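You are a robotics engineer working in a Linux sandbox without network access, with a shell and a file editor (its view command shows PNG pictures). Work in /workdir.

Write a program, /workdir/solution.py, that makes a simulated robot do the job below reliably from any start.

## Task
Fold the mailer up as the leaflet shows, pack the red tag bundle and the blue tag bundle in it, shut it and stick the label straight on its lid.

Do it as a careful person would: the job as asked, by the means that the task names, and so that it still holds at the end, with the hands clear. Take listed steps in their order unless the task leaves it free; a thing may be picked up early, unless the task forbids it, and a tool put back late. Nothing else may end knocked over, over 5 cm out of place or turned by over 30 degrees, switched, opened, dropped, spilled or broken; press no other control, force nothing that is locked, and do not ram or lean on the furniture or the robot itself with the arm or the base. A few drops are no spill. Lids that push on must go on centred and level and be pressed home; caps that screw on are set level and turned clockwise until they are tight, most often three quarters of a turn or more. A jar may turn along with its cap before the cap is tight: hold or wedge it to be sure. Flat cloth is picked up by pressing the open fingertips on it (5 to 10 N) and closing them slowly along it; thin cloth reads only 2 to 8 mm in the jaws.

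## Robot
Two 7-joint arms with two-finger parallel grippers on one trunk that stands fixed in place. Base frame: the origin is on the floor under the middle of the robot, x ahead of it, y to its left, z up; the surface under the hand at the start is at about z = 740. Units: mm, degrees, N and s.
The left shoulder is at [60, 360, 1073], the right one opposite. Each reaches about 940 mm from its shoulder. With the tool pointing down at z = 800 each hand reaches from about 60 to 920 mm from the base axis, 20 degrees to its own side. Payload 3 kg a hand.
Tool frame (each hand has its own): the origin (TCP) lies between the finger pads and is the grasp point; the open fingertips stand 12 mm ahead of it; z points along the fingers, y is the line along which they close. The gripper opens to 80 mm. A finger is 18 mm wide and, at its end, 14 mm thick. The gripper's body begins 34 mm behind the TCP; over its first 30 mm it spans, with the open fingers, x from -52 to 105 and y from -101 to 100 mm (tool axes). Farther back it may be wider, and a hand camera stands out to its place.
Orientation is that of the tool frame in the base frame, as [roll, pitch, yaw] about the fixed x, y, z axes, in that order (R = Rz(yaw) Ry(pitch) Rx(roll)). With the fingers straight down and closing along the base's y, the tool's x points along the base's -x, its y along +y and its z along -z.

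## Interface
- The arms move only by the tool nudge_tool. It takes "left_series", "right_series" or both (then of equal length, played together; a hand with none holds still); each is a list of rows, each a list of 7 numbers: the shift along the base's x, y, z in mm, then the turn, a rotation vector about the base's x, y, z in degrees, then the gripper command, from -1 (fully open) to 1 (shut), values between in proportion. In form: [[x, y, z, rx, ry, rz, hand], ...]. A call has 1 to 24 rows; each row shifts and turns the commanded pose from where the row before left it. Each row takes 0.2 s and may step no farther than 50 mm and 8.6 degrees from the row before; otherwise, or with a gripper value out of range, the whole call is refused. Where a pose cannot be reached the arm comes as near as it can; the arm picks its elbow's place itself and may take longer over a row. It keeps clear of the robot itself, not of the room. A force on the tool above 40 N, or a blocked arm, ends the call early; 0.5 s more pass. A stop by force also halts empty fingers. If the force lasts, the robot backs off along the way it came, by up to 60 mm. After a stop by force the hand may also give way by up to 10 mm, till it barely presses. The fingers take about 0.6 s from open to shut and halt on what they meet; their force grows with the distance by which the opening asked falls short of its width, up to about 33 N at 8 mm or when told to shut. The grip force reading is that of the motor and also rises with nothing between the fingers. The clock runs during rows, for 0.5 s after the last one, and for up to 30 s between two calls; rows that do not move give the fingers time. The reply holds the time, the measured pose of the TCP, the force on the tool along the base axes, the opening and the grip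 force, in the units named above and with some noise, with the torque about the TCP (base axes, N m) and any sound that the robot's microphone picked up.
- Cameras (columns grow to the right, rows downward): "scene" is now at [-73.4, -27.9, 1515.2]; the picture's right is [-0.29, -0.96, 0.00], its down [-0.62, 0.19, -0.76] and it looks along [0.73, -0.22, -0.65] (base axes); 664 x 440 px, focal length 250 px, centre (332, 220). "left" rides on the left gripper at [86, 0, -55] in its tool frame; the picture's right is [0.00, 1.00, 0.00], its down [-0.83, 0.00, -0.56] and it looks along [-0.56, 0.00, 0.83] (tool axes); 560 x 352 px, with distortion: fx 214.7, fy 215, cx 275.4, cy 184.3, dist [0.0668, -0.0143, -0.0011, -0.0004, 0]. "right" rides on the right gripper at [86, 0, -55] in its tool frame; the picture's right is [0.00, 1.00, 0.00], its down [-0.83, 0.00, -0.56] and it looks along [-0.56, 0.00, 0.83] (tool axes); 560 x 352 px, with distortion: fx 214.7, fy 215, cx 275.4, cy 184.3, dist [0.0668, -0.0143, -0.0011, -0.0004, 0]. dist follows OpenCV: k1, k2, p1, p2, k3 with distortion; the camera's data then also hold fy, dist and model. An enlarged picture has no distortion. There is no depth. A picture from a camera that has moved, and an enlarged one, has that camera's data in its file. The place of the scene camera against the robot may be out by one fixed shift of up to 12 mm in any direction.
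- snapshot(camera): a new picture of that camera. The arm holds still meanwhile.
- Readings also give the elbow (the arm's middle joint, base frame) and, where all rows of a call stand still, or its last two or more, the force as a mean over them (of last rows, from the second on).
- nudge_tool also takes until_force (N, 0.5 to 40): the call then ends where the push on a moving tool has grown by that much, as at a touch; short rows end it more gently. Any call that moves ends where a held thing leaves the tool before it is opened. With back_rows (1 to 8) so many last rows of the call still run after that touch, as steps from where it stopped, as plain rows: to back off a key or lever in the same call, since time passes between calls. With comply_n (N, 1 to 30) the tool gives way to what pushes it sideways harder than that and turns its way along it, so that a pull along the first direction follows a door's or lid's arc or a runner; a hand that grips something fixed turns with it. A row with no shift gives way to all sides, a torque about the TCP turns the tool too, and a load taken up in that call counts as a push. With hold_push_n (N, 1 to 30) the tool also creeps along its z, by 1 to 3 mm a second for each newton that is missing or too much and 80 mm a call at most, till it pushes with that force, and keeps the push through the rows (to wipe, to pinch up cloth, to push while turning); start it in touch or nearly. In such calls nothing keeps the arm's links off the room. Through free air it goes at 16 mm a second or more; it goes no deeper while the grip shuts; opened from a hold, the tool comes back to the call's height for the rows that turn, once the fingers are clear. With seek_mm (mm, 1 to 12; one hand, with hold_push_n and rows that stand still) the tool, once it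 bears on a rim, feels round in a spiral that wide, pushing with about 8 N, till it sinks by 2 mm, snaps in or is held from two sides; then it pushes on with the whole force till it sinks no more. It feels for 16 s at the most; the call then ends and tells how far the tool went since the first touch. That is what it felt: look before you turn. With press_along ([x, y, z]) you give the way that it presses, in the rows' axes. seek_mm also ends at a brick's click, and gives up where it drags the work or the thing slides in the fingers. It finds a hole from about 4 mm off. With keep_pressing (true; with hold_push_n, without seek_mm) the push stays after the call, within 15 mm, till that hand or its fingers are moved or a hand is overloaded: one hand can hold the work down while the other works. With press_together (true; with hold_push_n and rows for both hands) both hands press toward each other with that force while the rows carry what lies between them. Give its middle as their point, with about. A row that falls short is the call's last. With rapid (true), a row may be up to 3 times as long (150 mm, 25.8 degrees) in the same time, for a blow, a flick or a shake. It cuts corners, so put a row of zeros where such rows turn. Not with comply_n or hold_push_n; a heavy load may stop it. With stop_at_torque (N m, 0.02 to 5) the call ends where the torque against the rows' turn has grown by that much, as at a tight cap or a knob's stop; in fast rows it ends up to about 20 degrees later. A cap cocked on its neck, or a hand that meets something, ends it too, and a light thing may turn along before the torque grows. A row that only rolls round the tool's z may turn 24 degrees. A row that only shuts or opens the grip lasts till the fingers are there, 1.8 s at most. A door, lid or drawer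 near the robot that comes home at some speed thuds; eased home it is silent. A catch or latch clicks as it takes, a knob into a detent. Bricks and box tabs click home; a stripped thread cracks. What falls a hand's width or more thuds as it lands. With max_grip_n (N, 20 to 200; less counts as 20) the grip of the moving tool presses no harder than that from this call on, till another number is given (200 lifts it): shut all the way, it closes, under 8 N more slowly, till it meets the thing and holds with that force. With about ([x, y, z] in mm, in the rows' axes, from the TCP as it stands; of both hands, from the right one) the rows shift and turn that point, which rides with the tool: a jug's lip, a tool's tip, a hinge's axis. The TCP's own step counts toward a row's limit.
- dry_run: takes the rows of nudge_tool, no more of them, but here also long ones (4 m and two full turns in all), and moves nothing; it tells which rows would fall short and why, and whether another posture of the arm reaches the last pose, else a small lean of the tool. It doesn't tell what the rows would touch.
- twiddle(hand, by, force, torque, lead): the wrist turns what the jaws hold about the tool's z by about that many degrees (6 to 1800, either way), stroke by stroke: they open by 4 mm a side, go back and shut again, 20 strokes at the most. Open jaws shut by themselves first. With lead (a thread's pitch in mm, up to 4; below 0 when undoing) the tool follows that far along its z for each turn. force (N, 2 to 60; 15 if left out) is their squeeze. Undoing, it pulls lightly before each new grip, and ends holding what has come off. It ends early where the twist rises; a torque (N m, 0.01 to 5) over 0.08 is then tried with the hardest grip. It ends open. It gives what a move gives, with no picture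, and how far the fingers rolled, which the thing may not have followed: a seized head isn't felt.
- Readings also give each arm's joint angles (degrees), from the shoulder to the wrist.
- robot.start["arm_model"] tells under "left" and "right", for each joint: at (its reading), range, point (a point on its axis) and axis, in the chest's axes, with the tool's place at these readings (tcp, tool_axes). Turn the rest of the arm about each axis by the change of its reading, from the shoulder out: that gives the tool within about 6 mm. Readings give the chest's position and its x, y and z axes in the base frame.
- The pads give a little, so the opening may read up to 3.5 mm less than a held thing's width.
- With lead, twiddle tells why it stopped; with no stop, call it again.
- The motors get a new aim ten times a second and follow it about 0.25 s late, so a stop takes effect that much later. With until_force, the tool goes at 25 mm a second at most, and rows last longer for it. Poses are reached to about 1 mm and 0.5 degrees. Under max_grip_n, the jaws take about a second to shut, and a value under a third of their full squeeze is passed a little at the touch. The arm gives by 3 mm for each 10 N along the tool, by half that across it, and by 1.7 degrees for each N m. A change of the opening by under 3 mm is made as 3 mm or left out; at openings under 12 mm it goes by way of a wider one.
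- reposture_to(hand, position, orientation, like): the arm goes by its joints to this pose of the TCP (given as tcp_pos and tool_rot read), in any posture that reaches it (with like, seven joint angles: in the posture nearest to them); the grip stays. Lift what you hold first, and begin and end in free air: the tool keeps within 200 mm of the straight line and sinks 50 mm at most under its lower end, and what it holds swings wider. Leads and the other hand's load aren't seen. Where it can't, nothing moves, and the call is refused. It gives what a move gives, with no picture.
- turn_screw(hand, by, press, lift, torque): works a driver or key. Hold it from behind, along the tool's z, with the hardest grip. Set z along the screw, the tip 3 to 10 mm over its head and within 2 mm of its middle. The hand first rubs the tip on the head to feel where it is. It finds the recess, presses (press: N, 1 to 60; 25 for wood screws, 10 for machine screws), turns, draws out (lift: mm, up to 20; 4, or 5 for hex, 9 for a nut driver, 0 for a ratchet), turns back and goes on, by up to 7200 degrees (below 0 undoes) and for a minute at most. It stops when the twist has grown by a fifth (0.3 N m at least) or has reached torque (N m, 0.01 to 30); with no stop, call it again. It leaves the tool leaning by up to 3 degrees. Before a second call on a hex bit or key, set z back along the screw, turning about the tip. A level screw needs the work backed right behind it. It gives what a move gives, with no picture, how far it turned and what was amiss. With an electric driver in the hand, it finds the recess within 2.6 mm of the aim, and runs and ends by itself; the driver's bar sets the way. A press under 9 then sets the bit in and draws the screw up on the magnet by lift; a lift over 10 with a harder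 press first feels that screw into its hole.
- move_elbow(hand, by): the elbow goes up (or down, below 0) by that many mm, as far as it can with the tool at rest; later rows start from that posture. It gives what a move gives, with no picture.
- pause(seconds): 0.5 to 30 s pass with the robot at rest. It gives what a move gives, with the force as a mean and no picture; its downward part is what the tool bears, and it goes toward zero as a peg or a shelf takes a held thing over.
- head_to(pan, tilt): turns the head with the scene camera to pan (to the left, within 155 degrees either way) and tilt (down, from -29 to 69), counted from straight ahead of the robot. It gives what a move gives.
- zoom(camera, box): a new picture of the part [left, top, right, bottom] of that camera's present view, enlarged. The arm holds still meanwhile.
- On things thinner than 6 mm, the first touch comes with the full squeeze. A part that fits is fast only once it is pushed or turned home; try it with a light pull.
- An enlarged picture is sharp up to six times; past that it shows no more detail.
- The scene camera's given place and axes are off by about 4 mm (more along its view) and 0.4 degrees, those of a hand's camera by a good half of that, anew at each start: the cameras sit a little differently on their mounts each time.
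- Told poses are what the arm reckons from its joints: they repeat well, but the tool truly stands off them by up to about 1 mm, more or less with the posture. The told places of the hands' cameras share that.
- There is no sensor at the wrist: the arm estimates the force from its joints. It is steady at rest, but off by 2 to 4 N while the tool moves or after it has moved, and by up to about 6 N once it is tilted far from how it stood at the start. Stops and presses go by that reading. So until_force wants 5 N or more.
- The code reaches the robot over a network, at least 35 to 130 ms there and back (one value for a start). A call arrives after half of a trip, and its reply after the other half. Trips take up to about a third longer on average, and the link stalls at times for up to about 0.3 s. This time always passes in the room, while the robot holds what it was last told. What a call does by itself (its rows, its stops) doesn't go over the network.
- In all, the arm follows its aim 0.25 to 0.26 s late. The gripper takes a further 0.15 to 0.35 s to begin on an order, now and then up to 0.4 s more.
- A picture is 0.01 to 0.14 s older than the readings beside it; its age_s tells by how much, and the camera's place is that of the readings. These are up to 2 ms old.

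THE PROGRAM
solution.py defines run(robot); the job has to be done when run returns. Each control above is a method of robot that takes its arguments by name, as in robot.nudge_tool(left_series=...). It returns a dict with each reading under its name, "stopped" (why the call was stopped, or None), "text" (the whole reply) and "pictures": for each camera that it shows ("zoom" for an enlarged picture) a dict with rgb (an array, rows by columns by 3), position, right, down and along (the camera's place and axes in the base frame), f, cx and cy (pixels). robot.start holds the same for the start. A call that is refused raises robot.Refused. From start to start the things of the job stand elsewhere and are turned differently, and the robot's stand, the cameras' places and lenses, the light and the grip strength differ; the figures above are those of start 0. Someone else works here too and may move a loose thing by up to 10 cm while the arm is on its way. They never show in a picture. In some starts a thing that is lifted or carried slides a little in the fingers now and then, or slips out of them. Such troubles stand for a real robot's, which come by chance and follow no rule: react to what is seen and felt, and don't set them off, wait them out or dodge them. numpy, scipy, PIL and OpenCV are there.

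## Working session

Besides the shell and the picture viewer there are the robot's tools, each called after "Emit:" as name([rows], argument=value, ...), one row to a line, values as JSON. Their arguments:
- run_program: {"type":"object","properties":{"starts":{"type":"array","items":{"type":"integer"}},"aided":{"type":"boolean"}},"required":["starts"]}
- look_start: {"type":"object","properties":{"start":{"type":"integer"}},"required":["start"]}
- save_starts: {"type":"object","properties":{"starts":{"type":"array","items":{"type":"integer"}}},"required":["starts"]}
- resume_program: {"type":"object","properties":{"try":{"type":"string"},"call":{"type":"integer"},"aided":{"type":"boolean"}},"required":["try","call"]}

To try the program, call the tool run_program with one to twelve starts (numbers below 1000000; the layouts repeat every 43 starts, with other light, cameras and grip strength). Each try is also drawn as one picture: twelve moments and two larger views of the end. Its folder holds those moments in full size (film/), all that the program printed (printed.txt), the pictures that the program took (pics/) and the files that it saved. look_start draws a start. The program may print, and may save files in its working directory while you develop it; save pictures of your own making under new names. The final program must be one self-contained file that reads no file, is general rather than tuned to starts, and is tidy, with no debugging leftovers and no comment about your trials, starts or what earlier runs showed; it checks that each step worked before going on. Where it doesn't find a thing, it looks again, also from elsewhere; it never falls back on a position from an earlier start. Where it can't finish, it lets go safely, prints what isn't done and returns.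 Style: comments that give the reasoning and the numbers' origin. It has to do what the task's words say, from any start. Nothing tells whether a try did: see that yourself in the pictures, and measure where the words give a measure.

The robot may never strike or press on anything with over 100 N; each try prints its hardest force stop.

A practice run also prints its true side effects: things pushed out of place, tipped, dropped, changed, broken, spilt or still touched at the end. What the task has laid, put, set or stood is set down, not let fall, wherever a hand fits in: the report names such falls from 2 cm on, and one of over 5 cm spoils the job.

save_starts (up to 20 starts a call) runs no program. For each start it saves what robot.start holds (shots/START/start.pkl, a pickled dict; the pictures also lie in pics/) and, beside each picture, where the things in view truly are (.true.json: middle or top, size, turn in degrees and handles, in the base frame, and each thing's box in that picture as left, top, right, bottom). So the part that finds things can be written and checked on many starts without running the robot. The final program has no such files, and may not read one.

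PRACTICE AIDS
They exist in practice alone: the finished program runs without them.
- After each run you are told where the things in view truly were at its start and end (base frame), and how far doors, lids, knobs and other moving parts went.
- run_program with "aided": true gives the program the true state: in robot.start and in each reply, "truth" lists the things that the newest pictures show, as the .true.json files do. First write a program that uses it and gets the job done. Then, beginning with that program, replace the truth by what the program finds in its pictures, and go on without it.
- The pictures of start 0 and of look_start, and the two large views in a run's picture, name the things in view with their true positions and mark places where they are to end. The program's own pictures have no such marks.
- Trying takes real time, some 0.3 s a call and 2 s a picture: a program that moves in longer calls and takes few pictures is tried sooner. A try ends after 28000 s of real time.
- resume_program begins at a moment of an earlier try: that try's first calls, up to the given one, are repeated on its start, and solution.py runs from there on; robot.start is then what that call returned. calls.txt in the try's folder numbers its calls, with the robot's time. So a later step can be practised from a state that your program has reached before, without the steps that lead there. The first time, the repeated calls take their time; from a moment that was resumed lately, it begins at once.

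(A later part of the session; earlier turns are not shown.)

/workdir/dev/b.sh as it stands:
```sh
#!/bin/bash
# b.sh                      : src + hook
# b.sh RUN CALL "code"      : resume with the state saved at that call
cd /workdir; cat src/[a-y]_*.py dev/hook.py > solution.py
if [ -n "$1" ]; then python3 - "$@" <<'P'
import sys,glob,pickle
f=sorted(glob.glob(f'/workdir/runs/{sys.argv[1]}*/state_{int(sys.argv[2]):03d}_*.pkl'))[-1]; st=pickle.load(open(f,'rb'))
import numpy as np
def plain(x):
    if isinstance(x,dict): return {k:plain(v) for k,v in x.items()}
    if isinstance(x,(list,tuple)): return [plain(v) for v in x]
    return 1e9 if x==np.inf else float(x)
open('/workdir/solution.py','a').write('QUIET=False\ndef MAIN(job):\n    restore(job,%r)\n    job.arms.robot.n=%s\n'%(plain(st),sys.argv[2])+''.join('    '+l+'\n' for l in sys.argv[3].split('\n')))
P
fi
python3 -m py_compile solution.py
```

Emit:
run_program(starts=[79,35,33,41], aided=true)

```text
start 79: the program ran to its end; ended at 126 s after 55 calls; force stops 0; side effects: order label is still touched; picture: runs/207_start79/film.png
truly, at the start (base frame, mm): mailer middle [616.0, -176.0, 741.0], turned -109.0 degrees; red tag bundle middle [647.0, 236.0, 748.0], turned -16.0 degrees; mailer inside top [620.0, -177.0, 743.0], turned -109.0 degrees; blue tag bundle middle [697.0, 64.0, 748.0], turned -164.0 degrees; label middle [563.0, -539.0, 815.0], turned -69.0 degrees; head plate middle [640.0, 397.0, 758.0], turned 0.0 degrees; mailer left inner wall middle [674.0, -5.0, 741.0], turned to 0.0 degrees (shut 90.0, open 0.0); mailer right front ear middle [504.0, -252.0, 741.0], turned to -0.0 degrees (shut 90.0, open 0.0); mailer left wall top middle [664.0, -35.0, 741.0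], turned to 0.0 degrees (shut 90.0, open 0.0); plate rest middle [640.0, 436.0, 746.0], turned -90.0 degrees; mailer left front ear middle [574.0, -47.0, 741.0], turned to -0.0 degrees (shut 90.0, open 0.0); mailer right outer wall middle [578.0, -286.0, 741.0], turned to -0.0 degrees (shut 90.0, open 0.0); mailer right wall top middle [568.0, -317.0, 741.0], turned to 0.0 degrees (shut 90.0, open 0.0); mailer right inner wall middle [558.0, -346.0, 741.0], turned to 0.0 degrees (shut 90.0, open 0.0); mailer left outer wall middle [653.0, -65.0, 741.0], turned to -0.0 degrees (shut 90.0, open 0.0); mailer front wall middle [538.0, -149.0, 741.0], turned to 0.0 degrees (shut 90.0, open 0.0)
truly, at the end (base frame, mm): mailer middle [616.0, -176.0, 741.0], turned -109.0 degrees; red tag bundle middle [647.0, 236.0, 748.0], turned -16.0 degrees; mailer inside top [620.0, -177.0, 743.0], turned -109.0 degrees; blue tag bundle middle [697.0, 64.0, 748.0], turned -164.0 degrees; label middle [564.0, -537.0, 831.0], turned -68.0 degrees; label feeder middle [600.0, -525.0, 777.0], turned -69.0 degrees; mailer right inner wall middle [558.0, -346.0, 741.0], turned to 0.0 degrees (shut 90.0, open 0.0); mailer right wall top middle [568.0, -317.0, 741.0], turned to 0.0 degrees (shut 90.0, open 0.0); mailer right outer wall middle [578.0, -286.0, 741.0], turned to -0.0 degrees (shut 90.0, open 0.0); mailer right back ear middle [658.0, -304.0, 741.0], turned to 0.0 degrees (shut 90.0, open 0.0); mailer right front ear middle [504.0, -252.0, 741.0], turned to -0.0 degrees (shut 90.0, open 0.0); mailer right lid wing middle [740.0, -321.0, 741.0], turned to 0.0 degrees (shut 90.0, open 0.0); mailer back wall middle [694.0, -202.0, 741.0], turned to -0.0 degrees (shut 90.0, open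 0.0); mailer lid middle [771.0, -228.0, 741.0], turned to -0.0 degrees (shut 90.0, open 0.0); mailer front wall middle [538.0, -149.0, 741.0], turned to 0.0 degrees (shut 90.0, open 0.0); mailer tuck flap middle [844.0, -253.0, 741.0], turned to -0.0 degrees (shut 90.0, open 0.0)
truly, parts that move: mailer left inner wall turns from 90 (shut) to 0 (open) degrees: 0 at the start, 0 to 0 on the way, 0 at the end; mailer right front ear turns from 90 (shut) to 0 (open) degrees: -0 at the start, -0 to -0 on the way, -0 at the end; mailer left wall top turns from 90 (shut) to 0 (open) degrees: 0 at the start, 0 to 0 on the way, 0 at the end; mailer left front ear turns from 90 (shut) to 0 (open) degrees: -0 at the start, -0 to -0 on the way, -0 at the end; mailer right outer wall turns from 90 (shut) to 0 (open) degrees: -0 at the start, -0 to -0 on the way, -0 at the end; mailer right wall top turns from 90 (shut) to 0 (open) degrees: 0 at the start, 0 to 0 on the way, 0 at the end; mailer right inner wall turns from 90 (shut) to 0 (open) degrees: 0 at the start, 0 to 0 on the way, 0 at the end; mailer left outer wall turns from 90 (shut) to 0 (open) degrees: -0 at the start, -0 to -0 on the way, -0 at the end
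pinch [ 2.  9. 88.] 0 50 [  2.  15. 108.] 51 up [  2.  -7. 127.] 63 dn [  3.  -7. 128.] 63
pinch [ 2.  4. 90.] 9 50 [  2.   8. 110.] 62 up [  1. -10. 132.] 64 dn [  2. -10. 132.] 63
pinch [ 2.  3. 91.] 12 50 [  2.   7. 111.] 62 up [  2. -12. 133.] 64 dn [  1. -11. 133.] 63
pinch [ 1.  3. 91.] 13 50 [  1.   6. 111.] 67 up [  2. -13. 135.] 63 dn [  2. -12. 135.] 63

start 35: the program ran to its end; ended at 123 s after 55 calls; force stops 0; side effects: order label is still touched; picture: runs/207_start35/film.png
truly, at the start (base frame, mm): mailer middle [684.0, -133.0, 741.0], turned 6.0 degrees; red tag bundle middle [765.0, 275.0, 748.0], turned 85.0 degrees; mailer inside top [684.0, -129.0, 743.0], turned 6.0 degrees; blue tag bundle middle [541.0, 167.0, 748.0], turned -75.0 degrees; label middle [618.0, -477.0, 815.0], turned -61.0 degrees; mailer left front ear middle [584.0, -225.0, 741.0], turned to -0.0 degrees (shut 90.0, open 0.0); mailer left inner wall middle [505.0, -151.0, 741.0], turned to 0.0 degrees (shut 90.0, open 0.0); mailer left wall top middle [536.0, -148.0, 741.0], turned to 0.0 degrees (shut 90.0, open 0.0); mailer left outer wall middle [568.0, -145.0, 741.0], turned to -0.0 degrees (shut 90.0, open 0.0); mailer front wall middle [692.0, -215.0, 741.0], turned to 0.0 degrees (shut 90.0, open 0.0); label feeder middle [654.0, -457.0, 777.0], turned -61.0 degrees; mailer left back ear middle [568.0, -63.0, 741.0], turned to 0.0 degrees (shut 90.0, open 0.0); mailer left lid wing middle [571.0, 20.0, 741.0], turned to 0.0 degrees (shut 90.0, open 0.0); mailer tuck flap middle [660.0, 106.0, 741.0], turned to -0.0 degrees (shut 90.0, open 0.0); mailer lid middle [668.0, 30.0, 741.0], turned to -0.0 degrees (shut 90.0, open 0.0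); mailer back wall middle [676.0, -51.0, 741.0], turned to -0.0 degrees (shut 90.0, open 0.0)
truly, at the end (base frame, mm): mailer middle [684.0, -133.0, 741.0], turned 6.0 degrees; red tag bundle middle [765.0, 275.0, 748.0], turned 85.0 degrees; mailer inside top [684.0, -129.0, 743.0], turned 6.0 degrees; blue tag bundle middle [541.0, 167.0, 748.0], turned -75.0 degrees; label middle [619.0, -472.0, 830.0], turned -61.0 degrees; label feeder middle [652.0, -458.0, 777.0], turned -62.0 degrees; mailer left front ear middle [584.0, -225.0, 741.0], turned to -0.0 degrees (shut 90.0, open 0.0); mailer front wall middle [692.0, -215.0, 741.0], turned to 0.0 degrees (shut 90.0, open 0.0); mailer left outer wall middle [568.0, -145.0, 741.0], turned to -0.0 degrees (shut 90.0, open 0.0); mailer left wall top middle [536.0, -148.0, 741.0], turned to 0.0 degrees (shut 90.0, open 0.0); mailer left inner wall middle [505.0, -151.0, 741.0], turned to 0.0 degrees (shut 90.0, open 0.0); mailer right front ear middle [800.0, -203.0, 741.0], turned to -0.0 degrees (shut 90.0, open 0.0); mailer right outer wall middle [801.0, -122.0, 741.0], turned to -0.0 degrees (shut 90.0, open 0.0); mailer left back ear middle [568.0, -63.0, 741.0], turned to 0.0 degrees (shut 90.0, open 0.0)
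truly, parts that move: mailer left front ear turns from 90 (shut) to 0 (open) degrees: -0 at the start, -0 to -0 on the way, -0 at the end; mailer left inner wall turns from 90 (shut) to 0 (open) degrees: 0 at the start, 0 to 0 on the way, 0 at the end; mailer left wall top turns from 90 (shut) to 0 (open) degrees: 0 at the start, 0 to 0 on the way, 0 at the end; mailer left outer wall turns from 90 (shut) to 0 (open) degrees: -0 at the start, -0 to -0 on the way, -0 at the end; mailer front wall turns from 90 (shut) to 0 (open) degrees: 0 at the start, 0 to 0 on the way, 0 at the end; mailer left back ear turns from 90 (shut) to 0 (open) degrees: 0 at the start, 0 to 0 on the way, 0 at the end; mailer left lid wing turns from 90 (shut) to 0 (open) degrees: 0 at the start, 0 to 0 on the way, 0 at the end; mailer tuck flap turns from 90 (shut) to 0 (open) degrees: -0 at the start, -0 to -0 on the way, -0 at the end
pinch [-3.  7. 88.] 0 50 [ -4.  14. 108.] 52 up [ -4.  -8. 128.] 63 dn [ -5.  -8. 128.] 64
pinch [-2.  5. 90.] 9 50 [ -3.   9. 110.] 57 up [ -4. -10. 132.] 63 dn [ -4.  -9. 131.] 63
pinch [-4.  5. 88.] 2 50 [ -4.  14. 108.] 51 up [ -5.  -9. 129.] 64 dn [ -5.  -8. 129.] 63
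pinch [-7.  3. 90.] 10 50 [ -7.   8. 111.] 58 up [ -7. -11. 133.] 64 dn [ -7. -10. 133.] 63

start 33: the program ran to its end; ended at 120 s after 56 calls; force stops 0; side effects: order label is still touched; picture: runs/207_start33/film.png
truly, at the start (base frame, mm): mailer middle [642.0, 30.0, 741.0], turned 157.0 degrees; red tag bundle middle [541.0, 202.0, 748.0], turned -155.0 degrees; mailer inside top [641.0, 26.0, 743.0], turned 157.0 degrees; blue tag bundle middle [670.0, 255.0, 748.0], turned 73.0 degrees; label middle [650.0, -345.0, 815.0], turned -120.0 degrees; label feeder middle [685.0, -365.0, 777.0], turned -120.0 degrees; head plate middle [590.0, 497.0, 758.0], turned 0.0 degrees; mailer tuck flap middle [547.0, -191.0, 741.0], turned to -0.0 degrees (shut 90.0, open 0.0); mailer left lid wing middle [667.0, -160.0, 741.0], turned to 0.0 degrees (shut 90.0, open 0.0); mailer lid middle [578.0, -120.0, 741.0], turned to -0.0 degrees (shut 90.0, open 0.0); plate rest middle [590.0, 536.0, 746.0], turned -90.0 degrees; mailer right front ear middle [575.0, 147.0, 741.0], turned to -0.0 degrees (shut 90.0, open 0.0); stripper plate middle [590.0, 575.0, 756.0], turned 0.0 degrees; mailer left back ear middle [710.0, -88.0, 741.0], turned to 0.0 degrees (shut 90.0, open 0.0); mailer back wall middle [610.0, -46.0, 741.0], turned to -0.0 degrees (shut 90.0, open 0.0); mailer right lid wing middle [488.0, -82.0, 741.0], turned to 0.0 degrees (shut 90.0, open 0.0)
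truly, at the end (base frame, mm): mailer middle [642.0, 30.0, 741.0], turned 157.0 degrees; red tag bundle middle [541.0, 202.0, 748.0], turned -155.0 degrees; mailer inside top [641.0, 26.0, 743.0], turned 157.0 degrees; blue tag bundle middle [670.0, 255.0, 748.0], turned 73.0 degrees; label middle [653.0, -348.0, 829.0], turned -120.0 degrees; label feeder middle [685.0, -365.0, 777.0], turned -120.0 degrees; mailer tuck flap middle [547.0, -191.0, 741.0], turned to -0.0 degrees (shut 90.0, open 0.0); mailer left lid wing middle [667.0, -160.0, 741.0], turned to 0.0 degrees (shut 90.0, open 0.0); mailer lid middle [578.0, -120.0, 741.0], turned to -0.0 degrees (shut 90.0, open 0.0); mailer left back ear middle [710.0, -88.0, 741.0], turned to 0.0 degrees (shut 90.0, open 0.0); mailer right lid wing middle [488.0, -82.0, 741.0], turned to 0.0 degrees (shut 90.0, open 0.0); mailer back wall middle [610.0, -46.0, 741.0], turned to -0.0 degrees (shut 90.0, open 0.0); mailer left outer wall middle [750.0, -17.0, 741.0], turned to -0.0 degrees (shut 90.0, open 0.0); mailer left wall top middle [779.0, -29.0, 741.0], turned to 0.0 degrees (shut 90.0, open 0.0); mailer left inner wall middle [808.0, -42.0, 741.0], turned to 0.0 degrees (shut 90.0, open 0.0); mailer right back ear middle [511.0, -2.0, 741.0], turned to 0.0 degrees (shut 90.0, open 0.0)
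truly, parts that move: mailer tuck flap turns from 90 (shut) to 0 (open) degrees: -0 at the start, -0 to -0 on the way, -0 at the end; mailer left lid wing turns from 90 (shut) to 0 (open) degrees: 0 at the start, 0 to 0 on the way, 0 at the end; mailer lid turns from 90 (shut) to 0 (open) degrees: -0 at the start, -0 to -0 on the way, -0 at the end; mailer right front ear turns from 90 (shut) to 0 (open) degrees: -0 at the start, -0 to -0 on the way, -0 at the end; mailer left back ear turns from 90 (shut) to 0 (open) degrees: 0 at the start, 0 to 0 on the way, 0 at the end; mailer back wall turns from 90 (shut) to 0 (open) degrees: -0 at the start, -0 to -0 on the way, -0 at the end; mailer right lid wing turns from 90 (shut) to 0 (open) degrees: 0 at the start, 0 to 0 on the way, 0 at the end; mailer left outer wall turns from 90 (shut) to 0 (open) degrees: -0 at the start, -0 to -0 on the way, -0 at the end
pinch [-1.  6. 88.] 1 50 [ -1.  13. 108.] 54 up [ -1.  -9. 128.] 63 dn [ -1.  -9. 128.] 63
pinch [-2.  5. 89.] 5 50 [ -1.  11. 109.] 56 up [ -1. -10. 130.] 63 dn [ -1. -10. 130.] 63
pinch [-3.  4. 89.] 5 50 [ -2.  11. 110.] 58 up [ -2.  -9. 131.] 63 dn [ -1. -10. 130.] 63
pinch [ 0.  4. 89.] 6 50 [  1.  11. 109.] 56 up [  1. -10. 131.] 63 dn [  1. -10. 131.] 63

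start 41: the program ran to its end; ended at 119 s after 55 calls; force stops 0; side effects: order label is still touched; picture: runs/207_start41/film.png
truly, at the start (base frame, mm): mailer middle [588.0, -147.0, 741.0], turned 139.0 degrees; red tag bundle middle [427.0, 151.0, 748.0], turned -23.0 degrees; mailer inside top [586.0, -150.0, 743.0], turned 139.0 degrees; blue tag bundle middle [625.0, 184.0, 748.0], turned -13.0 degrees; label middle [595.0, -363.0, 815.0], turned -110.0 degrees; mailer lid middle [481.0, -271.0, 741.0], turned to -0.0 degrees (shut 90.0, open 0.0); mailer back wall middle [534.0, -210.0, 741.0], turned to -0.0 degrees (shut 90.0, open 0.0); mailer right lid wing middle [407.0, -207.0, 741.0], turned to 0.0 degrees (shut 90.0, open 0.0); mailer tuck flap middle [430.0, -329.0, 741.0], turned to -0.0 degrees (shut 90.0, open 0.0); mailer right back ear middle [453.0, -137.0, 741.0], turned to 0.0 degrees (shut 90.0, open 0.0); mailer left lid wing middle [554.0, -335.0, 741.0], turned to 0.0 degrees (shut 90.0, open 0.0); mailer left back ear middle [617.0, -280.0, 741.0], turned to 0.0 degrees (shut 90.0, open 0.0); label feeder middle [633.0, -377.0, 777.0], turned -110.0 degrees; mailer right outer wall middle [500.0, -71.0, 741.0], turned to -0.0 degrees (shut 90.0, open 0.0); mailer right wall top middle [476.0, -50.0, 741.0], turned to 0.0 degrees (shut 90.0, open 0.0); mailer left outer wall middle [676.0, -224.0, 741.0], turned to -0.0 degrees (shut 90.0, open 0.0)
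truly, at the end (base frame, mm): mailer middle [588.0, -147.0, 741.0], turned 139.0 degrees; red tag bundle middle [427.0, 151.0, 748.0], turned -23.0 degrees; mailer inside top [586.0, -150.0, 743.0], turned 139.0 degrees; blue tag bundle middle [625.0, 184.0, 748.0], turned -13.0 degrees; label middle [596.0, -364.0, 831.0], turned -110.0 degrees; label feeder middle [633.0, -376.0, 777.0], turned -110.0 degrees; mailer left lid wing middle [554.0, -335.0, 741.0], turned to 0.0 degrees (shut 90.0, open 0.0); mailer left back ear middle [617.0, -280.0, 741.0], turned to 0.0 degrees (shut 90.0, open 0.0); mailer lid middle [481.0, -271.0, 741.0], turned to -0.0 degrees (shut 90.0, open 0.0); mailer tuck flap middle [430.0, -329.0, 741.0], turned to -0.0 degrees (shut 90.0, open 0.0); mailer back wall middle [534.0, -210.0, 741.0], turned to -0.0 degrees (shut 90.0, open 0.0); mailer left outer wall middle [676.0, -224.0, 741.0], turned to -0.0 degrees (shut 90.0, open 0.0); mailer left wall top middle [700.0, -245.0, 741.0], turned to 0.0 degrees (shut 90.0, open 0.0); mailer left inner wall middle [724.0, -266.0, 741.0], turned to 0.0 degrees (shut 90.0, open 0.0); mailer right lid wing middle [407.0, -207.0, 741.0], turned to 0.0 degrees (shut 90.0, open 0.0); mailer right back ear middle [453.0, -137.0, 741.0], turned to 0.0 degrees (shut 90.0, open 0.0)
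truly, parts that move: mailer lid turns from 90 (shut) to 0 (open) degrees: -0 at the start, -0 to -0 on the way, -0 at the end; mailer back wall turns from 90 (shut) to 0 (open) degrees: -0 at the start, -0 to -0 on the way, -0 at the end; mailer right lid wing turns from 90 (shut) to 0 (open) degrees: 0 at the start, 0 to 0 on the way, 0 at the end; mailer tuck flap turns from 90 (shut) to 0 (open) degrees: -0 at the start, -0 to -0 on the way, -0 at the end; mailer right back ear turns from 90 (shut) to 0 (open) degrees: 0 at the start, 0 to 0 on the way, 0 at the end; mailer left lid wing turns from 90 (shut) to 0 (open) degrees: 0 at the start, 0 to 0 on the way, 0 at the end; mailer left back ear turns from 90 (shut) to 0 (open) degrees: 0 at the start, 0 to 0 on the way, 0 at the end; mailer right outer wall turns from 90 (shut) to 0 (open) degrees: -0 at the start, -0 to -0 on the way, -0 at the end
pinch [-1.  7. 88.] 1 50 [ -1.  14. 108.] 54 up [ -0.  -8. 128.] 64 dn [ -1.  -8. 128.] 64
pinch [-0.  4. 90.] 8 50 [ -1.   9. 110.] 61 up [ -2. -10. 132.] 64 dn [ -1. -11. 132.] 63
pinch [-0.  4. 89.] 6 50 [ -1.  10. 109.] 56 up [ -1. -10. 130.] 64 dn [ -1. -10. 131.] 63
pinch [ 0.  2. 91.] 12 50 [ -1.   6. 111.] 62 up [  0. -13. 134.] 64 dn [ -1. -13. 134.] 64
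```

```bash
cd /workdir; dev/b.sh
```

```text
(no output)
```

Emit:
run_program(starts=[142,153,135,156,169,165], aided=true)

```text
start 142: the program ran to its end; ended at 721 s after 346 calls; force stops 3, the hardest at 40 N; side effects: none; picture: runs/208_start142/film.png
truly, at the start (base frame, mm): mailer middle [601.0, -265.0, 741.0], turned -90.0 degrees; red tag bundle middle [561.0, 92.0, 748.0], turned 62.0 degrees; mailer inside top [605.0, -265.0, 743.0], turned -90.0 degrees; blue tag bundle middle [674.0, 244.0, 748.0], turned -38.0 degrees; label middle [753.0, -452.0, 815.0], turned -121.0 degrees; mailer front wall middle [519.0, -265.0, 741.0], turned to 0.0 degrees (shut 90.0, open 0.0); mailer right front ear middle [520.0, -373.0, 741.0], turned to -0.0 degrees (shut 90.0, open 0.0); mailer left inner wall middle [602.0, -85.0, 741.0], turned to 0.0 degrees (shut 90.0, open 0.0); mailer left front ear middle [521.0, -156.0, 741.0], turned to -0.0 degrees (shut 90.0, open 0.0); mailer left wall top middle [602.0, -116.0, 741.0], turned to 0.0 degrees (shut 90.0, open 0.0); mailer right outer wall middle [601.0, -382.0, 741.0], turned to -0.0 degrees (shut 90.0, open 0.0); mailer left outer wall middle [602.0, -148.0, 741.0], turned to -0.0 degrees (shut 90.0, open 0.0); mailer right wall top middle [601.0, -414.0, 741.0], turned to 0.0 degrees (shut 90.0, open 0.0); mailer right inner wall middle [600.0, -445.0, 741.0], turned to 0.0 degrees (shut 90.0, open 0.0); mailer back wall middle [684.0, -266.0, 741.0], turned to -0.0 degrees (shut 90.0, open 0.0); mailer left back ear middle [683.0, -157.0, 741.0], turned to 0.0 degrees (shut 90.0, open 0.0)
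truly, at the end (base frame, mm): mailer middle [603.0, -57.0, 741.0], turned -109.0 degrees; red tag bundle middle [599.0, -87.0, 751.0], turned 162.0 degrees; mailer inside top [607.0, -59.0, 743.0], turned -109.0 degrees; blue tag bundle middle [618.0, -31.0, 751.0], turned -18.0 degrees; label middle [595.0, -75.0, 798.0], turned -108.0 degrees; hole punch middle [636.0, 520.0, 770.0], turned -90.0 degrees; hole punch middle [680.0, 520.0, 770.0], turned -90.0 degrees; mailer right wall top middle [576.0, -138.0, 799.0], turned to 89.1 degrees (shut 90.0, open 0.0); stripper plate middle [690.0, 425.0, 756.0], turned 0.0 degrees; hole punch middle [725.0, 520.0, 770.0], turned -90.0 degrees; mailer right outer wall middle [575.0, -141.0, 770.0], turned to 89.5 degrees (shut 90.0, open 0.0); mailer right front ear middle [547.0, -128.0, 769.0], turned to 89.5 degrees (shut 90.0, open 0.0); mailer right lid wing middle [579.0, -131.0, 775.0], turned to 88.9 degrees (shut 90.0, open 0.0); mailer right inner wall middle [577.0, -134.0, 771.0], turned to 90.2 degrees (shut 90.0, open 0.0); mailer right back ear middle [604.0, -148.0, 768.0], turned to 89.5 degrees (shut 90.0, open 0.0); plate rest middle [690.0, 386.0, 746.0], turned -90.0 degrees
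truly, parts that move: mailer front wall turns from 90 (shut) to 0 (open) degrees: 0 at the start, 0 to 160.2 on the way, 89.4 at the end; mailer right front ear turns from 90 (shut) to 0 (open) degrees: -0 at the start, -69.1 to 146.2 on the way, 89.5 at the end; mailer left inner wall turns from 90 (shut) to 0 (open) degrees: 0 at the start, -1.7 to 108.4 on the way, 89.8 at the end; mailer left front ear turns from 90 (shut) to 0 (open) degrees: -0 at the start, -69.1 to 150.1 on the way, 89.5 at the end; mailer left wall top turns from 90 (shut) to 0 (open) degrees: 0 at the start, -2 to 99.3 on the way, 89.4 at the end; mailer right outer wall turns from 90 (shut) to 0 (open) degrees: -0 at the start, -4.5 to 90.4 on the way, 89.5 at the end; mailer left outer wall turns from 90 (shut) to 0 (open) degrees: -0 at the start, -4.9 to 90.4 on the way, 89.5 at the end; mailer right wall top turns from 90 (shut) to 0 (open) degrees: 0 at the start, -1.8 to 98.1 on the way, 89.1 at the end
   !78 right hand out of reach, approached as far as the arm can: row 1
   !194 row 3 (left hand): F passed its limit at 40 N (the readings are from after the stop); 
   !195 row 7 (left hand): F passed its limit at 40 N (the readings are from after the stop); 
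END lid 91.5 label 19.0,-3.2,0.5 [796.0, 800.0]

start 153: the program ran to its end; ended at 700 s after 348 calls; force stops 3, the hardest at 40 N; side effects: none; picture: runs/208_start153/film.png
truly, at the start (base frame, mm): mailer middle [598.0, -170.0, 741.0], turned 21.0 degrees; red tag bundle middle [581.0, 274.0, 748.0], turned 1.0 degrees; mailer inside top [596.0, -167.0, 743.0], turned 21.0 degrees; blue tag bundle middle [615.0, 190.0, 748.0], turned 23.0 degrees; label middle [559.0, -483.0, 815.0], turned -64.0 degrees; label feeder middle [596.0, -466.0, 777.0], turned -64.0 degrees; mailer left front ear middle [525.0, -285.0, 741.0], turned to -0.0 degrees (shut 90.0, open 0.0); mailer front wall middle [627.0, -247.0, 741.0], turned to 0.0 degrees (shut 90.0, open 0.0); mailer right lid wing middle [631.0, 18.0, 741.0], turned to 0.0 degrees (shut 90.0, open 0.0); mailer left outer wall middle [488.0, -212.0, 741.0], turned to -0.0 degrees (shut 90.0, open 0.0); mailer tuck flap middle [513.0, 55.0, 741.0], turned to -0.0 degrees (shut 90.0, open 0.0); mailer left wall top middle [458.0, -223.0, 741.0], turned to -0.0 degrees (shut 90.0, open 0.0); mailer left inner wall middle [429.0, -234.0, 741.0], turned to -0.0 degrees (shut 90.0, open 0.0); mailer lid middle [540.0, -17.0, 741.0], turned to -0.0 degrees (shut 90.0, open 0.0); mailer right front ear middle [728.0, -208.0, 741.0], turned to -0.0 degrees (shut 90.0, open 0.0); mailer right back ear middle [671.0, -56.0, 741.0], turned to 0.0 degrees (shut 90.0, open 0.0)
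truly, at the end (base frame, mm): mailer middle [601.0, -59.0, 741.0], turned -110.0 degrees; red tag bundle middle [595.0, -88.0, 751.0], turned -21.0 degrees; mailer inside top [604.0, -60.0, 743.0], turned -110.0 degrees; blue tag bundle middle [616.0, -31.0, 751.0], turned -20.0 degrees; label middle [559.0, -483.0, 815.0], turned -64.0 degrees; label feeder middle [596.0, -466.0, 777.0], turned -64.0 degrees; hole punch middle [585.0, 620.0, 770.0], turned -90.0 degrees; stripper plate middle [625.0, 525.0, 756.0], turned 0.0 degrees; head plate middle [640.0, 447.0, 758.0], turned 0.0 degrees; hole punch middle [630.0, 620.0, 770.0], turned -90.0 degrees; plate rest middle [641.0, 486.0, 746.0], turned -90.0 degrees; hole punch middle [675.0, 620.0, 770.0], turned -90.0 degrees; punch block middle [675.0, 620.0, 762.0], turned -90.0 degrees; stop pin middle [720.0, 620.0, 788.0], turned -90.0 degrees; mailer right wall top middle [572.0, -139.0, 799.0], turned to 89.5 degrees (shut 90.0, open 0.0); mailer right back ear middle [600.0, -149.0, 768.0], turned to 89.5 degrees (shut 90.0, open 0.0)
truly, parts that move: mailer left front ear turns from 90 (shut) to 0 (open) degrees: -0 at the start, -69.5 to 155.2 on the way, 89.5 at the end; mailer front wall turns from 90 (shut) to 0 (open) degrees: 0 at the start, 0 to 160.3 on the way, 89.3 at the end; mailer right lid wing turns from 90 (shut) to 0 (open) degrees: 0 at the start, -1.3 to 153 on the way, 88.9 at the end; mailer left outer wall turns from 90 (shut) to 0 (open) degrees: -0 at the start, -5.2 to 90.4 on the way, 89.5 at the end; mailer tuck flap turns from 90 (shut) to 0 (open) degrees: -0 at the start, -16 to 118.9 on the way, 88.1 at the end; mailer left wall top turns from 90 (shut) to 0 (open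) degrees: -0 at the start, -2.2 to 99.4 on the way, 89.3 at the end; mailer left inner wall turns from 90 (shut) to 0 (open) degrees: -0 at the start, -1.8 to 108.4 on the way, 90 at the end; mailer lid turns from 90 (shut) to 0 (open) degrees: -0 at the start, -46.9 to 91.5 on the way, 91.5 at the end
   !343 row 13 (right hand): F passed its limit at 40 N (the readings are from after the stop); 
   !344 row 3 (right hand): F passed its limit at 40 N (the readings are from after the stop); 
   !345 row 5 (right hand): F passed its limit at 40 N (the readings are from after the stop); 
TROUBLE 345 the right hand stopped: stopped in row 5 (right hand): the force on the tool passed its limit at 40 N (the readings are from after the stop); the commanded pose is now the measured one [('take_label', 1641), ('find_label', 1628), ('g', 1823)]
left [-453.4 -306.1  289.9] [-0.6  1.1 -1.3] 75.5 [-18. -18.   2. 145.   1.  54. -16.]
right [425.8  97.6 203.4] [-2.5  2.6  1.9] 80.0 [  -2.    3.  -12.  136.   -2.   40. -101.]

start 135: the program ran to its end; ended at 696 s after 364 calls; force stops 2, the hardest at 40 N; side effects: order label is still touched; picture: runs/208_start135/film.png
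truly, at the start (base frame, mm): mailer middle [514.0, -87.0, 741.0], turned 114.0 degrees; red tag bundle middle [412.0, 218.0, 748.0], turned 177.0 degrees; mailer inside top [510.0, -89.0, 743.0], turned 114.0 degrees; blue tag bundle middle [592.0, 102.0, 748.0], turned 129.0 degrees; label middle [405.0, -515.0, 815.0], turned -73.0 degrees; label feeder middle [444.0, -503.0, 777.0], turned -73.0 degrees; mailer left inner wall middle [588.0, -251.0, 741.0], turned to 0.0 degrees (shut 90.0, open 0.0); mailer left wall top middle [575.0, -223.0, 741.0], turned to 0.0 degrees (shut 90.0, open 0.0); mailer left back ear middle [485.0, -219.0, 741.0], turned to 0.0 degrees (shut 90.0, open 0.0); mailer left outer wall middle [562.0, -194.0, 741.0], turned to -0.0 degrees (shut 90.0, open 0.0); mailer right inner wall middle [440.0, 77.0, 741.0], turned to 0.0 degrees (shut 90.0, open 0.0); mailer right wall top middle [453.0, 49.0, 741.0], turned to 0.0 degrees (shut 90.0, open 0.0); mailer right outer wall middle [466.0, 20.0, 741.0], turned to -0.0 degrees (shut 90.0, open 0.0); mailer right front ear middle [544.0, 45.0, 741.0], turned to -0.0 degrees (shut 90.0, open 0.0); mailer left lid wing middle [405.0, -243.0, 741.0], turned to 0.0 degrees (shut 90.0, open 0.0); mailer right back ear middle [396.0, -21.0, 741.0], turned to 0.0 degrees (shut 90.0, open 0.0)
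truly, at the end (base frame, mm): mailer middle [566.0, -57.0, 741.0], turned -110.0 degrees; red tag bundle middle [561.0, -86.0, 751.0], turned 158.0 degrees; mailer inside top [570.0, -59.0, 743.0], turned -110.0 degrees; blue tag bundle middle [582.0, -31.0, 751.0], turned 161.0 degrees; label middle [397.0, -517.0, 867.0], turned -72.0 degrees; label feeder middle [444.0, -503.0, 777.0], turned -73.0 degrees; hole punch middle [480.0, 570.0, 770.0], turned -90.0 degrees; hole punch middle [435.0, 570.0, 770.0], turned -90.0 degrees; hole punch middle [525.0, 570.0, 770.0], turned -90.0 degrees; stripper plate middle [490.0, 475.0, 756.0], turned 0.0 degrees; stop pin middle [570.0, 570.0, 788.0], turned -90.0 degrees; head plate middle [490.0, 397.0, 758.0], turned 0.0 degrees; plate rest middle [490.0, 436.0, 746.0], turned -90.0 degrees; punch block middle [525.0, 570.0, 762.0], turned -90.0 degrees; stop pin middle [615.0, 570.0, 788.0], turned -90.0 degrees; punch base middle [526.0, 775.0, 801.0], turned -90.0 degrees
truly, parts that move: mailer left inner wall turns from 90 (shut) to 0 (open) degrees: 0 at the start, -1.8 to 108.5 on the way, 90.2 at the end; mailer left wall top turns from 90 (shut) to 0 (open) degrees: 0 at the start, -2.2 to 99.5 on the way, 89.1 at the end; mailer left back ear turns from 90 (shut) to 0 (open) degrees: 0 at the start, -1.1 to 129.7 on the way, 89.5 at the end; mailer left outer wall turns from 90 (shut) to 0 (open) degrees: -0 at the start, -5.1 to 90.4 on the way, 89.5 at the end; mailer right inner wall turns from 90 (shut) to 0 (open) degrees: 0 at the start, -1.5 to 101.6 on the way, 89.1 at the end; mailer right wall top turns from 90 (shut) to 0 (open) degrees: 0 at the start, -1.9 to 98.7 on the way, 90.2 at the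 end; mailer right outer wall turns from 90 (shut) to 0 (open) degrees: -0 at the start, -4.8 to 90.4 on the way, 89.5 at the end; mailer right front ear turns from 90 (shut) to 0 (open) degrees: -0 at the start, -62.4 to 149.5 on the way, 89.5 at the end
   !229 row 4 (left hand): F passed its limit at 40 N (the readings are from after the stop); 
   !230 row 7 (left hand): F passed its limit at 40 N (the readings are from after the stop); 
TROUBLE 352 the right arm finds no way to its next place [('stick_label', 1697), ('bring_label', 1683), ('sight_label', 1666), ('swing_to', 644)]
left [-463.3 -270.3  290.2] [ 0.5  1.1 -0.7] 75.8 [-17. -19.   2. 145.   1.  53. -16.]
right [500.8 -19.4 166.7] [ 2.1 -0.3 -0.1] 0.4 [ -71.  -24.   55.  166. -154.   18.   46.]

start 156: the program ran to its end; ended at 792 s after 394 calls; force stops 3, the hardest at 40 N; side effects: none; picture: runs/208_start156/film.png
truly, at the start (base frame, mm): mailer middle [488.0, -134.0, 741.0], turned 76.0 degrees; red tag bundle middle [499.0, 140.0, 748.0], turned 61.0 degrees; mailer inside top [484.0, -133.0, 743.0], turned 76.0 degrees; blue tag bundle middle [663.0, 161.0, 748.0], turned -44.0 degrees; label middle [439.0, -499.0, 815.0], turned -62.0 degrees; mailer left inner wall middle [443.0, -309.0, 741.0], turned to 0.0 degrees (shut 90.0, open 0.0); mailer left wall top middle [451.0, -279.0, 741.0], turned to 0.0 degrees (shut 90.0, open 0.0); mailer left outer wall middle [459.0, -248.0, 741.0], turned to -0.0 degrees (shut 90.0, open 0.0); label feeder middle [475.0, -480.0, 777.0], turned -62.0 degrees; mailer left front ear middle [539.0, -260.0, 741.0], turned to -0.0 degrees (shut 90.0, open 0.0); mailer left back ear middle [382.0, -219.0, 741.0], turned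 to 0.0 degrees (shut 90.0, open 0.0); mailer right inner wall middle [533.0, 40.0, 741.0], turned to 0.0 degrees (shut 90.0, open 0.0); mailer front wall middle [567.0, -155.0, 741.0], turned to 0.0 degrees (shut 90.0, open 0.0); mailer left lid wing middle [304.0, -188.0, 741.0], turned to 0.0 degrees (shut 90.0, open 0.0); mailer back wall middle [408.0, -114.0, 741.0], turned to -0.0 degrees (shut 90.0, open 0.0); mailer right wall top middle [525.0, 10.0, 741.0], turned to 0.0 degrees (shut 90.0, open 0.0)
truly, at the end (base frame, mm): mailer middle [460.0, -48.0, 741.0], turned -107.0 degrees; red tag bundle middle [457.0, -78.0, 751.0], turned 162.0 degrees; mailer inside top [464.0, -49.0, 743.0], turned -107.0 degrees; blue tag bundle middle [475.0, -20.0, 751.0], turned -17.0 degrees; label middle [454.0, -67.0, 798.0], turned -108.0 degrees; hole punch middle [480.0, 570.0, 770.0], turned -90.0 degrees; hole punch middle [435.0, 570.0, 770.0], turned -90.0 degrees; label feeder middle [475.0, -480.0, 777.0], turned -62.0 degrees; hole punch middle [525.0, 570.0, 770.0], turned -90.0 degrees; stripper plate middle [490.0, 475.0, 756.0], turned 0.0 degrees; stop pin middle [570.0, 570.0, 788.0], turned -90.0 degrees; head plate middle [490.0, 397.0, 758.0], turned 0.0 degrees; plate rest middle [490.0, 436.0, 746.0], turned -90.0 degrees; punch block middle [525.0, 570.0, 762.0], turned -90.0 degrees; stop pin middle [615.0, 570.0, 788.0], turned -90.0 degrees; mailer right wall top middle [435.0, -129.0, 799.0], turned to 89.5 degrees (shut 90.0, open 0.0)
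truly, parts that move: mailer left inner wall turns from 90 (shut) to 0 (open) degrees: 0 at the start, -1.5 to 109.4 on the way, 88.6 at the end; mailer left wall top turns from 90 (shut) to 0 (open) degrees: 0 at the start, -1.9 to 99.4 on the way, 90.7 at the end; mailer left outer wall turns from 90 (shut) to 0 (open) degrees: -0 at the start, -5.9 to 90.4 on the way, 89.5 at the end; mailer left front ear turns from 90 (shut) to 0 (open) degrees: -0 at the start, -65.3 to 153.2 on the way, 89.5 at the end; mailer left back ear turns from 90 (shut) to 0 (open) degrees: 0 at the start, -1.1 to 132.6 on the way, 89.5 at the end; mailer right inner wall turns from 90 (shut) to 0 (open) degrees: 0 at the start, -1.2 to 99.3 on the way, 89.8 at the end; mailer front wall turns from 90 (shut) to 0 (open) degrees: 0 at the start, 0 to 159.4 on the way, 89.4 at the end; mailer left lid wing turns from 90 (shut) to 0 (open) degrees: 0 at the start, -1.2 to 160.3 on the way, 89.7 at the end
   !75 row 3 (left hand): F passed its limit at 40 N (the readings are from after the stop); 
   !76 row 5 (left hand): F passed its limit at 40 N (the readings are from after the stop); 
   !233 row 7 (left hand): F passed its limit at 40 N (the readings are from after the stop); 
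END lid 91.5 label 20.2,-1.0,-0.7 [796.0, 800.0]

start 169: the program ran to its end; ended at 753 s after 367 calls; force stops 2, the hardest at 40 N; side effects: none; picture: runs/208_start169/film.png
truly, at the start (base frame, mm): mailer middle [467.0, -119.0, 741.0], turned -80.0 degrees; red tag bundle middle [501.0, 184.0, 748.0], turned -70.0 degrees; mailer inside top [471.0, -118.0, 743.0], turned -80.0 degrees; blue tag bundle middle [618.0, 142.0, 748.0], turned 135.0 degrees; label middle [606.0, -386.0, 815.0], turned -109.0 degrees; mailer right wall top middle [493.0, -265.0, 741.0], turned to 0.0 degrees (shut 90.0, open 0.0); mailer right outer wall middle [488.0, -234.0, 741.0], turned to -0.0 degrees (shut 90.0, open 0.0); mailer right inner wall middle [499.0, -296.0, 741.0], turned to 0.0 degrees (shut 90.0, open 0.0); mailer right back ear middle [566.0, -211.0, 741.0], turned to 0.0 degrees (shut 90.0, open 0.0); mailer right front ear middle [406.0, -240.0, 741.0], turned to -0.0 degrees (shut 90.0, open 0.0); mailer right lid wing middle [646.0, -186.0, 741.0], turned to 0.0 degrees (shut 90.0, open 0.0); mailer back wall middle [548.0, -104.0, 741.0], turned to -0.0 degrees (shut 90.0, open 0.0); label feeder middle [645.0, -400.0, 777.0], turned -109.0 degrees; mailer front wall middle [386.0, -133.0, 741.0], turned to 0.0 degrees (shut 90.0, open 0.0); mailer lid middle [628.0, -90.0, 741.0], turned to -0.0 degrees (shut 90.0, open 0.0); mailer left lid wing middle [611.0, 7.0, 741.0], turned to 0.0 degrees (shut 90.0, open 0.0)
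truly, at the end (base frame, mm): mailer middle [478.0, -50.0, 741.0], turned -109.0 degrees; red tag bundle middle [473.0, -81.0, 751.0], turned -19.0 degrees; mailer inside top [482.0, -51.0, 743.0], turned -109.0 degrees; blue tag bundle middle [493.0, -23.0, 751.0], turned 161.0 degrees; label middle [472.0, -70.0, 798.0], turned -109.0 degrees; hole punch middle [480.0, 570.0, 770.0], turned -90.0 degrees; hole punch middle [525.0, 570.0, 770.0], turned -90.0 degrees; stripper plate middle [490.0, 475.0, 756.0], turned 0.0 degrees; stop pin middle [570.0, 570.0, 788.0], turned -90.0 degrees; head plate middle [490.0, 397.0, 758.0], turned 0.0 degrees; plate rest middle [490.0, 436.0, 746.0], turned -90.0 degrees; punch block middle [525.0, 570.0, 762.0], turned -90.0 degrees; stop pin middle [615.0, 570.0, 788.0], turned -90.0 degrees; label feeder middle [645.0, -400.0, 777.0], turned -109.0 degrees; mailer right wall top middle [450.0, -131.0, 798.0], turned to 90.7 degrees (shut 90.0, open 0.0); mailer right back ear middle [479.0, -140.0, 768.0], turned to 89.5 degrees (shut 90.0, open 0.0)
truly, parts that move: mailer right wall top turns from 90 (shut) to 0 (open) degrees: 0 at the start, -2.6 to 98.5 on the way, 90.7 at the end; mailer right outer wall turns from 90 (shut) to 0 (open) degrees: -0 at the start, -5.8 to 90.4 on the way, 89.5 at the end; mailer right inner wall turns from 90 (shut) to 0 (open) degrees: 0 at the start, -2.1 to 111.3 on the way, 88.6 at the end; mailer right back ear turns from 90 (shut) to 0 (open) degrees: 0 at the start, -6.8 to 133.4 on the way, 89.5 at the end; mailer right front ear turns from 90 (shut) to 0 (open) degrees: -0 at the start, -70.9 to 149.8 on the way, 89.5 at the end; mailer right lid wing turns from 90 (shut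) to 0 (open) degrees: 0 at the start, -1.3 to 157.6 on the way, 88.9 at the end; mailer back wall turns from 90 (shut) to 0 (open) degrees: -0 at the start, -0 to 91.3 on the way, 91 at the end; mailer front wall turns from 90 (shut) to 0 (open) degrees: 0 at the start, 0 to 160.7 on the way, 89.3 at the end
   !164 row 8 (right hand): F passed its limit at 40 N (the readings are from after the stop); 
END lid 91.5 label 21.2,-0.1,0.1 [796.0, 800.0]

start 165: the program ran to its end; ended at 744 s after 354 calls; force stops 1, the hardest at 40 N; side effects: none; picture: runs/208_start165/film.png
truly, at the start (base frame, mm): mailer middle [616.0, -176.0, 741.0], turned -109.0 degrees; red tag bundle middle [647.0, 236.0, 748.0], turned -16.0 degrees; mailer inside top [620.0, -177.0, 743.0], turned -109.0 degrees; blue tag bundle middle [697.0, 64.0, 748.0], turned -164.0 degrees; label middle [563.0, -539.0, 815.0], turned -69.0 degrees; mailer right inner wall middle [558.0, -346.0, 741.0], turned to 0.0 degrees (shut 90.0, open 0.0); mailer right front ear middle [504.0, -252.0, 741.0], turned to -0.0 degrees (shut 90.0, open 0.0); mailer right wall top middle [568.0, -317.0, 741.0], turned to 0.0 degrees (shut 90.0, open 0.0); mailer right outer wall middle [578.0, -286.0, 741.0], turned to -0.0 degrees (shut 90.0, open 0.0); label feeder middle [601.0, -524.0, 777.0], turned -69.0 degrees; mailer right back ear middle [658.0, -304.0, 741.0], turned to 0.0 degrees (shut 90.0, open 0.0); mailer left front ear middle [574.0, -47.0, 741.0], turned to -0.0 degrees (shut 90.0, open 0.0); mailer front wall middle [538.0, -149.0, 741.0], turned to 0.0 degrees (shut 90.0, open 0.0); mailer left inner wall middle [674.0, -5.0, 741.0], turned to 0.0 degrees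 (shut 90.0, open 0.0); mailer left wall top middle [664.0, -35.0, 741.0], turned to 0.0 degrees (shut 90.0, open 0.0); mailer left outer wall middle [653.0, -65.0, 741.0], turned to -0.0 degrees (shut 90.0, open 0.0)
truly, at the end (base frame, mm): mailer middle [604.0, -63.0, 741.0], turned -110.0 degrees; red tag bundle middle [595.0, -93.0, 751.0], turned -21.0 degrees; mailer inside top [608.0, -65.0, 743.0], turned -110.0 degrees; blue tag bundle middle [618.0, -38.0, 751.0], turned 159.0 degrees; label middle [597.0, -85.0, 798.0], turned -110.0 degrees; hole punch middle [585.0, 570.0, 770.0], turned -90.0 degrees; hole punch middle [630.0, 570.0, 770.0], turned -90.0 degrees; stripper plate middle [640.0, 475.0, 756.0], turned 0.0 degrees; label feeder middle [601.0, -524.0, 777.0], turned -69.0 degrees; head plate middle [640.0, 397.0, 758.0], turned 0.0 degrees; plate rest middle [640.0, 436.0, 746.0], turned -90.0 degrees; hole punch middle [675.0, 570.0, 770.0], turned -90.0 degrees; mailer right wall top middle [575.0, -143.0, 799.0], turned to 88.1 degrees (shut 90.0, open 0.0); punch block middle [675.0, 570.0, 762.0], turned -90.0 degrees; mailer right outer wall middle [574.0, -146.0, 770.0], turned to 89.5 degrees (shut 90.0, open 0.0); stop pin middle [720.0, 570.0, 788.0], turned -90.0 degrees
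truly, parts that move: mailer right inner wall turns from 90 (shut) to 0 (open) degrees: 0 at the start, -1.8 to 106.3 on the way, 91.1 at the end; mailer right front ear turns from 90 (shut) to 0 (open) degrees: -0 at the start, -54.1 to 144.6 on the way, 89.5 at the end; mailer right wall top turns from 90 (shut) to 0 (open) degrees: 0 at the start, -2.2 to 93.8 on the way, 88.1 at the end; mailer right outer wall turns from 90 (shut) to 0 (open) degrees: -0 at the start, -5.2 to 90.4 on the way, 89.5 at the end; mailer right back ear turns from 90 (shut) to 0 (open) degrees: 0 at the start, -7.9 to 128 on the way, 89.5 at the end; mailer left front ear turns from 90 (shut) to 0 (open) degrees: -0 at the start, -54.1 to 151.2 on the way, 89.5 at the end; mailer front wall turns from 90 (shut) to 0 (open) degrees: 0 at the start, -0.2 to 156.1 on the way, 89.4 at the end; mailer left inner wall turns from 90 (shut) to 0 (open) degrees: 0 at the start, -2.2 to 110.1 on the way, 90 at the end
   !311 row 13 (right hand): F passed its limit at 40 N (the readings are from after the stop); 
END lid 91.5 label 23.4,0.0,0.0 [796.0, 800.0]
```

```bash
cd /workdir; tail -n 16 runs/208_start135/log.txt | cut -c1-250; echo; grep -n -B3 -A2 '!78' runs/208_start142/log.txt | cut -c1-220; echo; grep -n -B3 -A3 '!75' runs/208_start156/log.txt | cut -c1-220;  echo; grep -B2 -A5 '!194' runs/208_start142/log.txt | cut -c1-180; head -12 runs/208_start153/log.txt | cut -c1-150; ls runs/208_start153/pics | grep left.png | head -12 | tr '\n' ' '
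```

```text
352 take_label q [ -71.  -24.   55.  166. -154.   18.   46.]
   refused 352 it found no way there; nothing moved
   refused 352 it found no way there; nothing moved
   refused 352 it found no way there; nothing moved
   refused 352 it found no way there; nothing moved
   refused 352 it found no way there; nothing moved
   refused 352 it found no way there; nothing moved
   refused 352 it found no way there; nothing moved
   refused 352 it found no way there; nothing moved
   refused 352 it found no way there; nothing moved
TROUBLE 352 the right arm finds no way to its next place [('stick_label', 1697), ('bring_label', 1683), ('sight_label', 1666), ('swing_to', 644)]
left [-463.3 -270.3  290.2] [ 0.5  1.1 -0.7] 75.8 [-17. -19.   2. 145.   1.  53. -16.]
right [500.8 -19.4 166.7] [ 2.1 -0.3 -0.1] 0.4 [ -71.  -24.   55.  166. -154.   18.   46.]
RWT=90



11-  66 unmoved l True
12-75 hook_front
13-75 get_hold
14:   !78 right hand out of reach, approached as far as the arm can: row 1
15-79 front_wall
16-  82 measure l err -1.8,0.8,0.4 n187 b0.00 B~22 | BW=23 FW=80

11-  62 follow_blank (433.5, -3.9) turned -0.5 d2 -2.6,0.9,-0.5
12-  69 follow_blank (385.2, 16.9) turned -38.3 d40 -0.4,-1.4,0.3
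13-  72 follow_blank (384.6, 15.5) turned -37.9 d2 -0.7,-0.0,-0.1
14:   !75 row 3 (left hand): F passed its limit at 40 N (the readings are from after the stop); 
15-   !76 row 5 (left hand): F passed its limit at 40 N (the readings are from after the stop); 
16-  81 follow_blank (368.7, 39.7) turned -83.0 d40 -1.4,-0.5,-0.0
17-  84 follow_blank (369.2, 40.5) turned -82.7 d1 -0.7,-1.1,-0.3

191 roll_side l
  TAB l 10.2 z28.7 e-0.3 F [ 0.2 -1.3  0.5] w10.4 O89.9 T70.2 I108.4 tab80.6 b89.6 f90.1 l2.4
   !194 row 3 (left hand): F passed its limit at 40 N (the readings are from after the stop); 
   !195 row 7 (left hand): F passed its limit at 40 N (the readings are from after the stop); 
   !196 heard: click, click
198 lock_side l
  201 measure l err -0.1,1.6,0.3 n96 b0.00  | LBE=90 LFE=90 LIW=90 LOW=90 LWT=90 RBE=90 RWT=89
207 wing l
9 survey edge 441 leaf 915 m:-6.7,7.8,0.1 l:-15.9,-4.0,0.8 r:4.6,1.6,0.0 b:-2.1,1.3,-0.0
  15 take_bundle r -2.8,2.6,0.2 w37.5
  25 take_bundle b 2.6,-3.0,0.3 w37.5
29 park_bundles
  35 follow_blank (607.1, -174.6) turned 20.9 d0 -6.9,7.6,0.1
  45 follow_blank (590.8, -11.9) turned 20.2 d16 -8.5,5.2,-0.2
  48 follow_blank (580.4, -13.1) turned 19.6 d11 1.6,2.7,0.4
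  55 follow_blank (530.7, 15.1) turned -15.7 d47 -2.3,-1.7,-0.3
  58 follow_blank (529.0, 11.0) turned -15.7 d4 -1.8,2.6,-0.3
  68 follow_blank (519.2, 18.2) turned -50.8 d49 -7.3,-4.6,-0.2
  71 follow_blank (511.3, 19.4) turned -51.7 d10 -1.5,0.8,0.7
  81 follow_blank (524.9, 46.6) turned -87.3 d23 -2.8,-7.8,-0.7
000_left.png 010_left.png 014_left.png 016_left.png 027_left.png 029_left.png 040_left.png 053_left.png 061_left.png 069_left.png 073_left.png 081_left.png 
```

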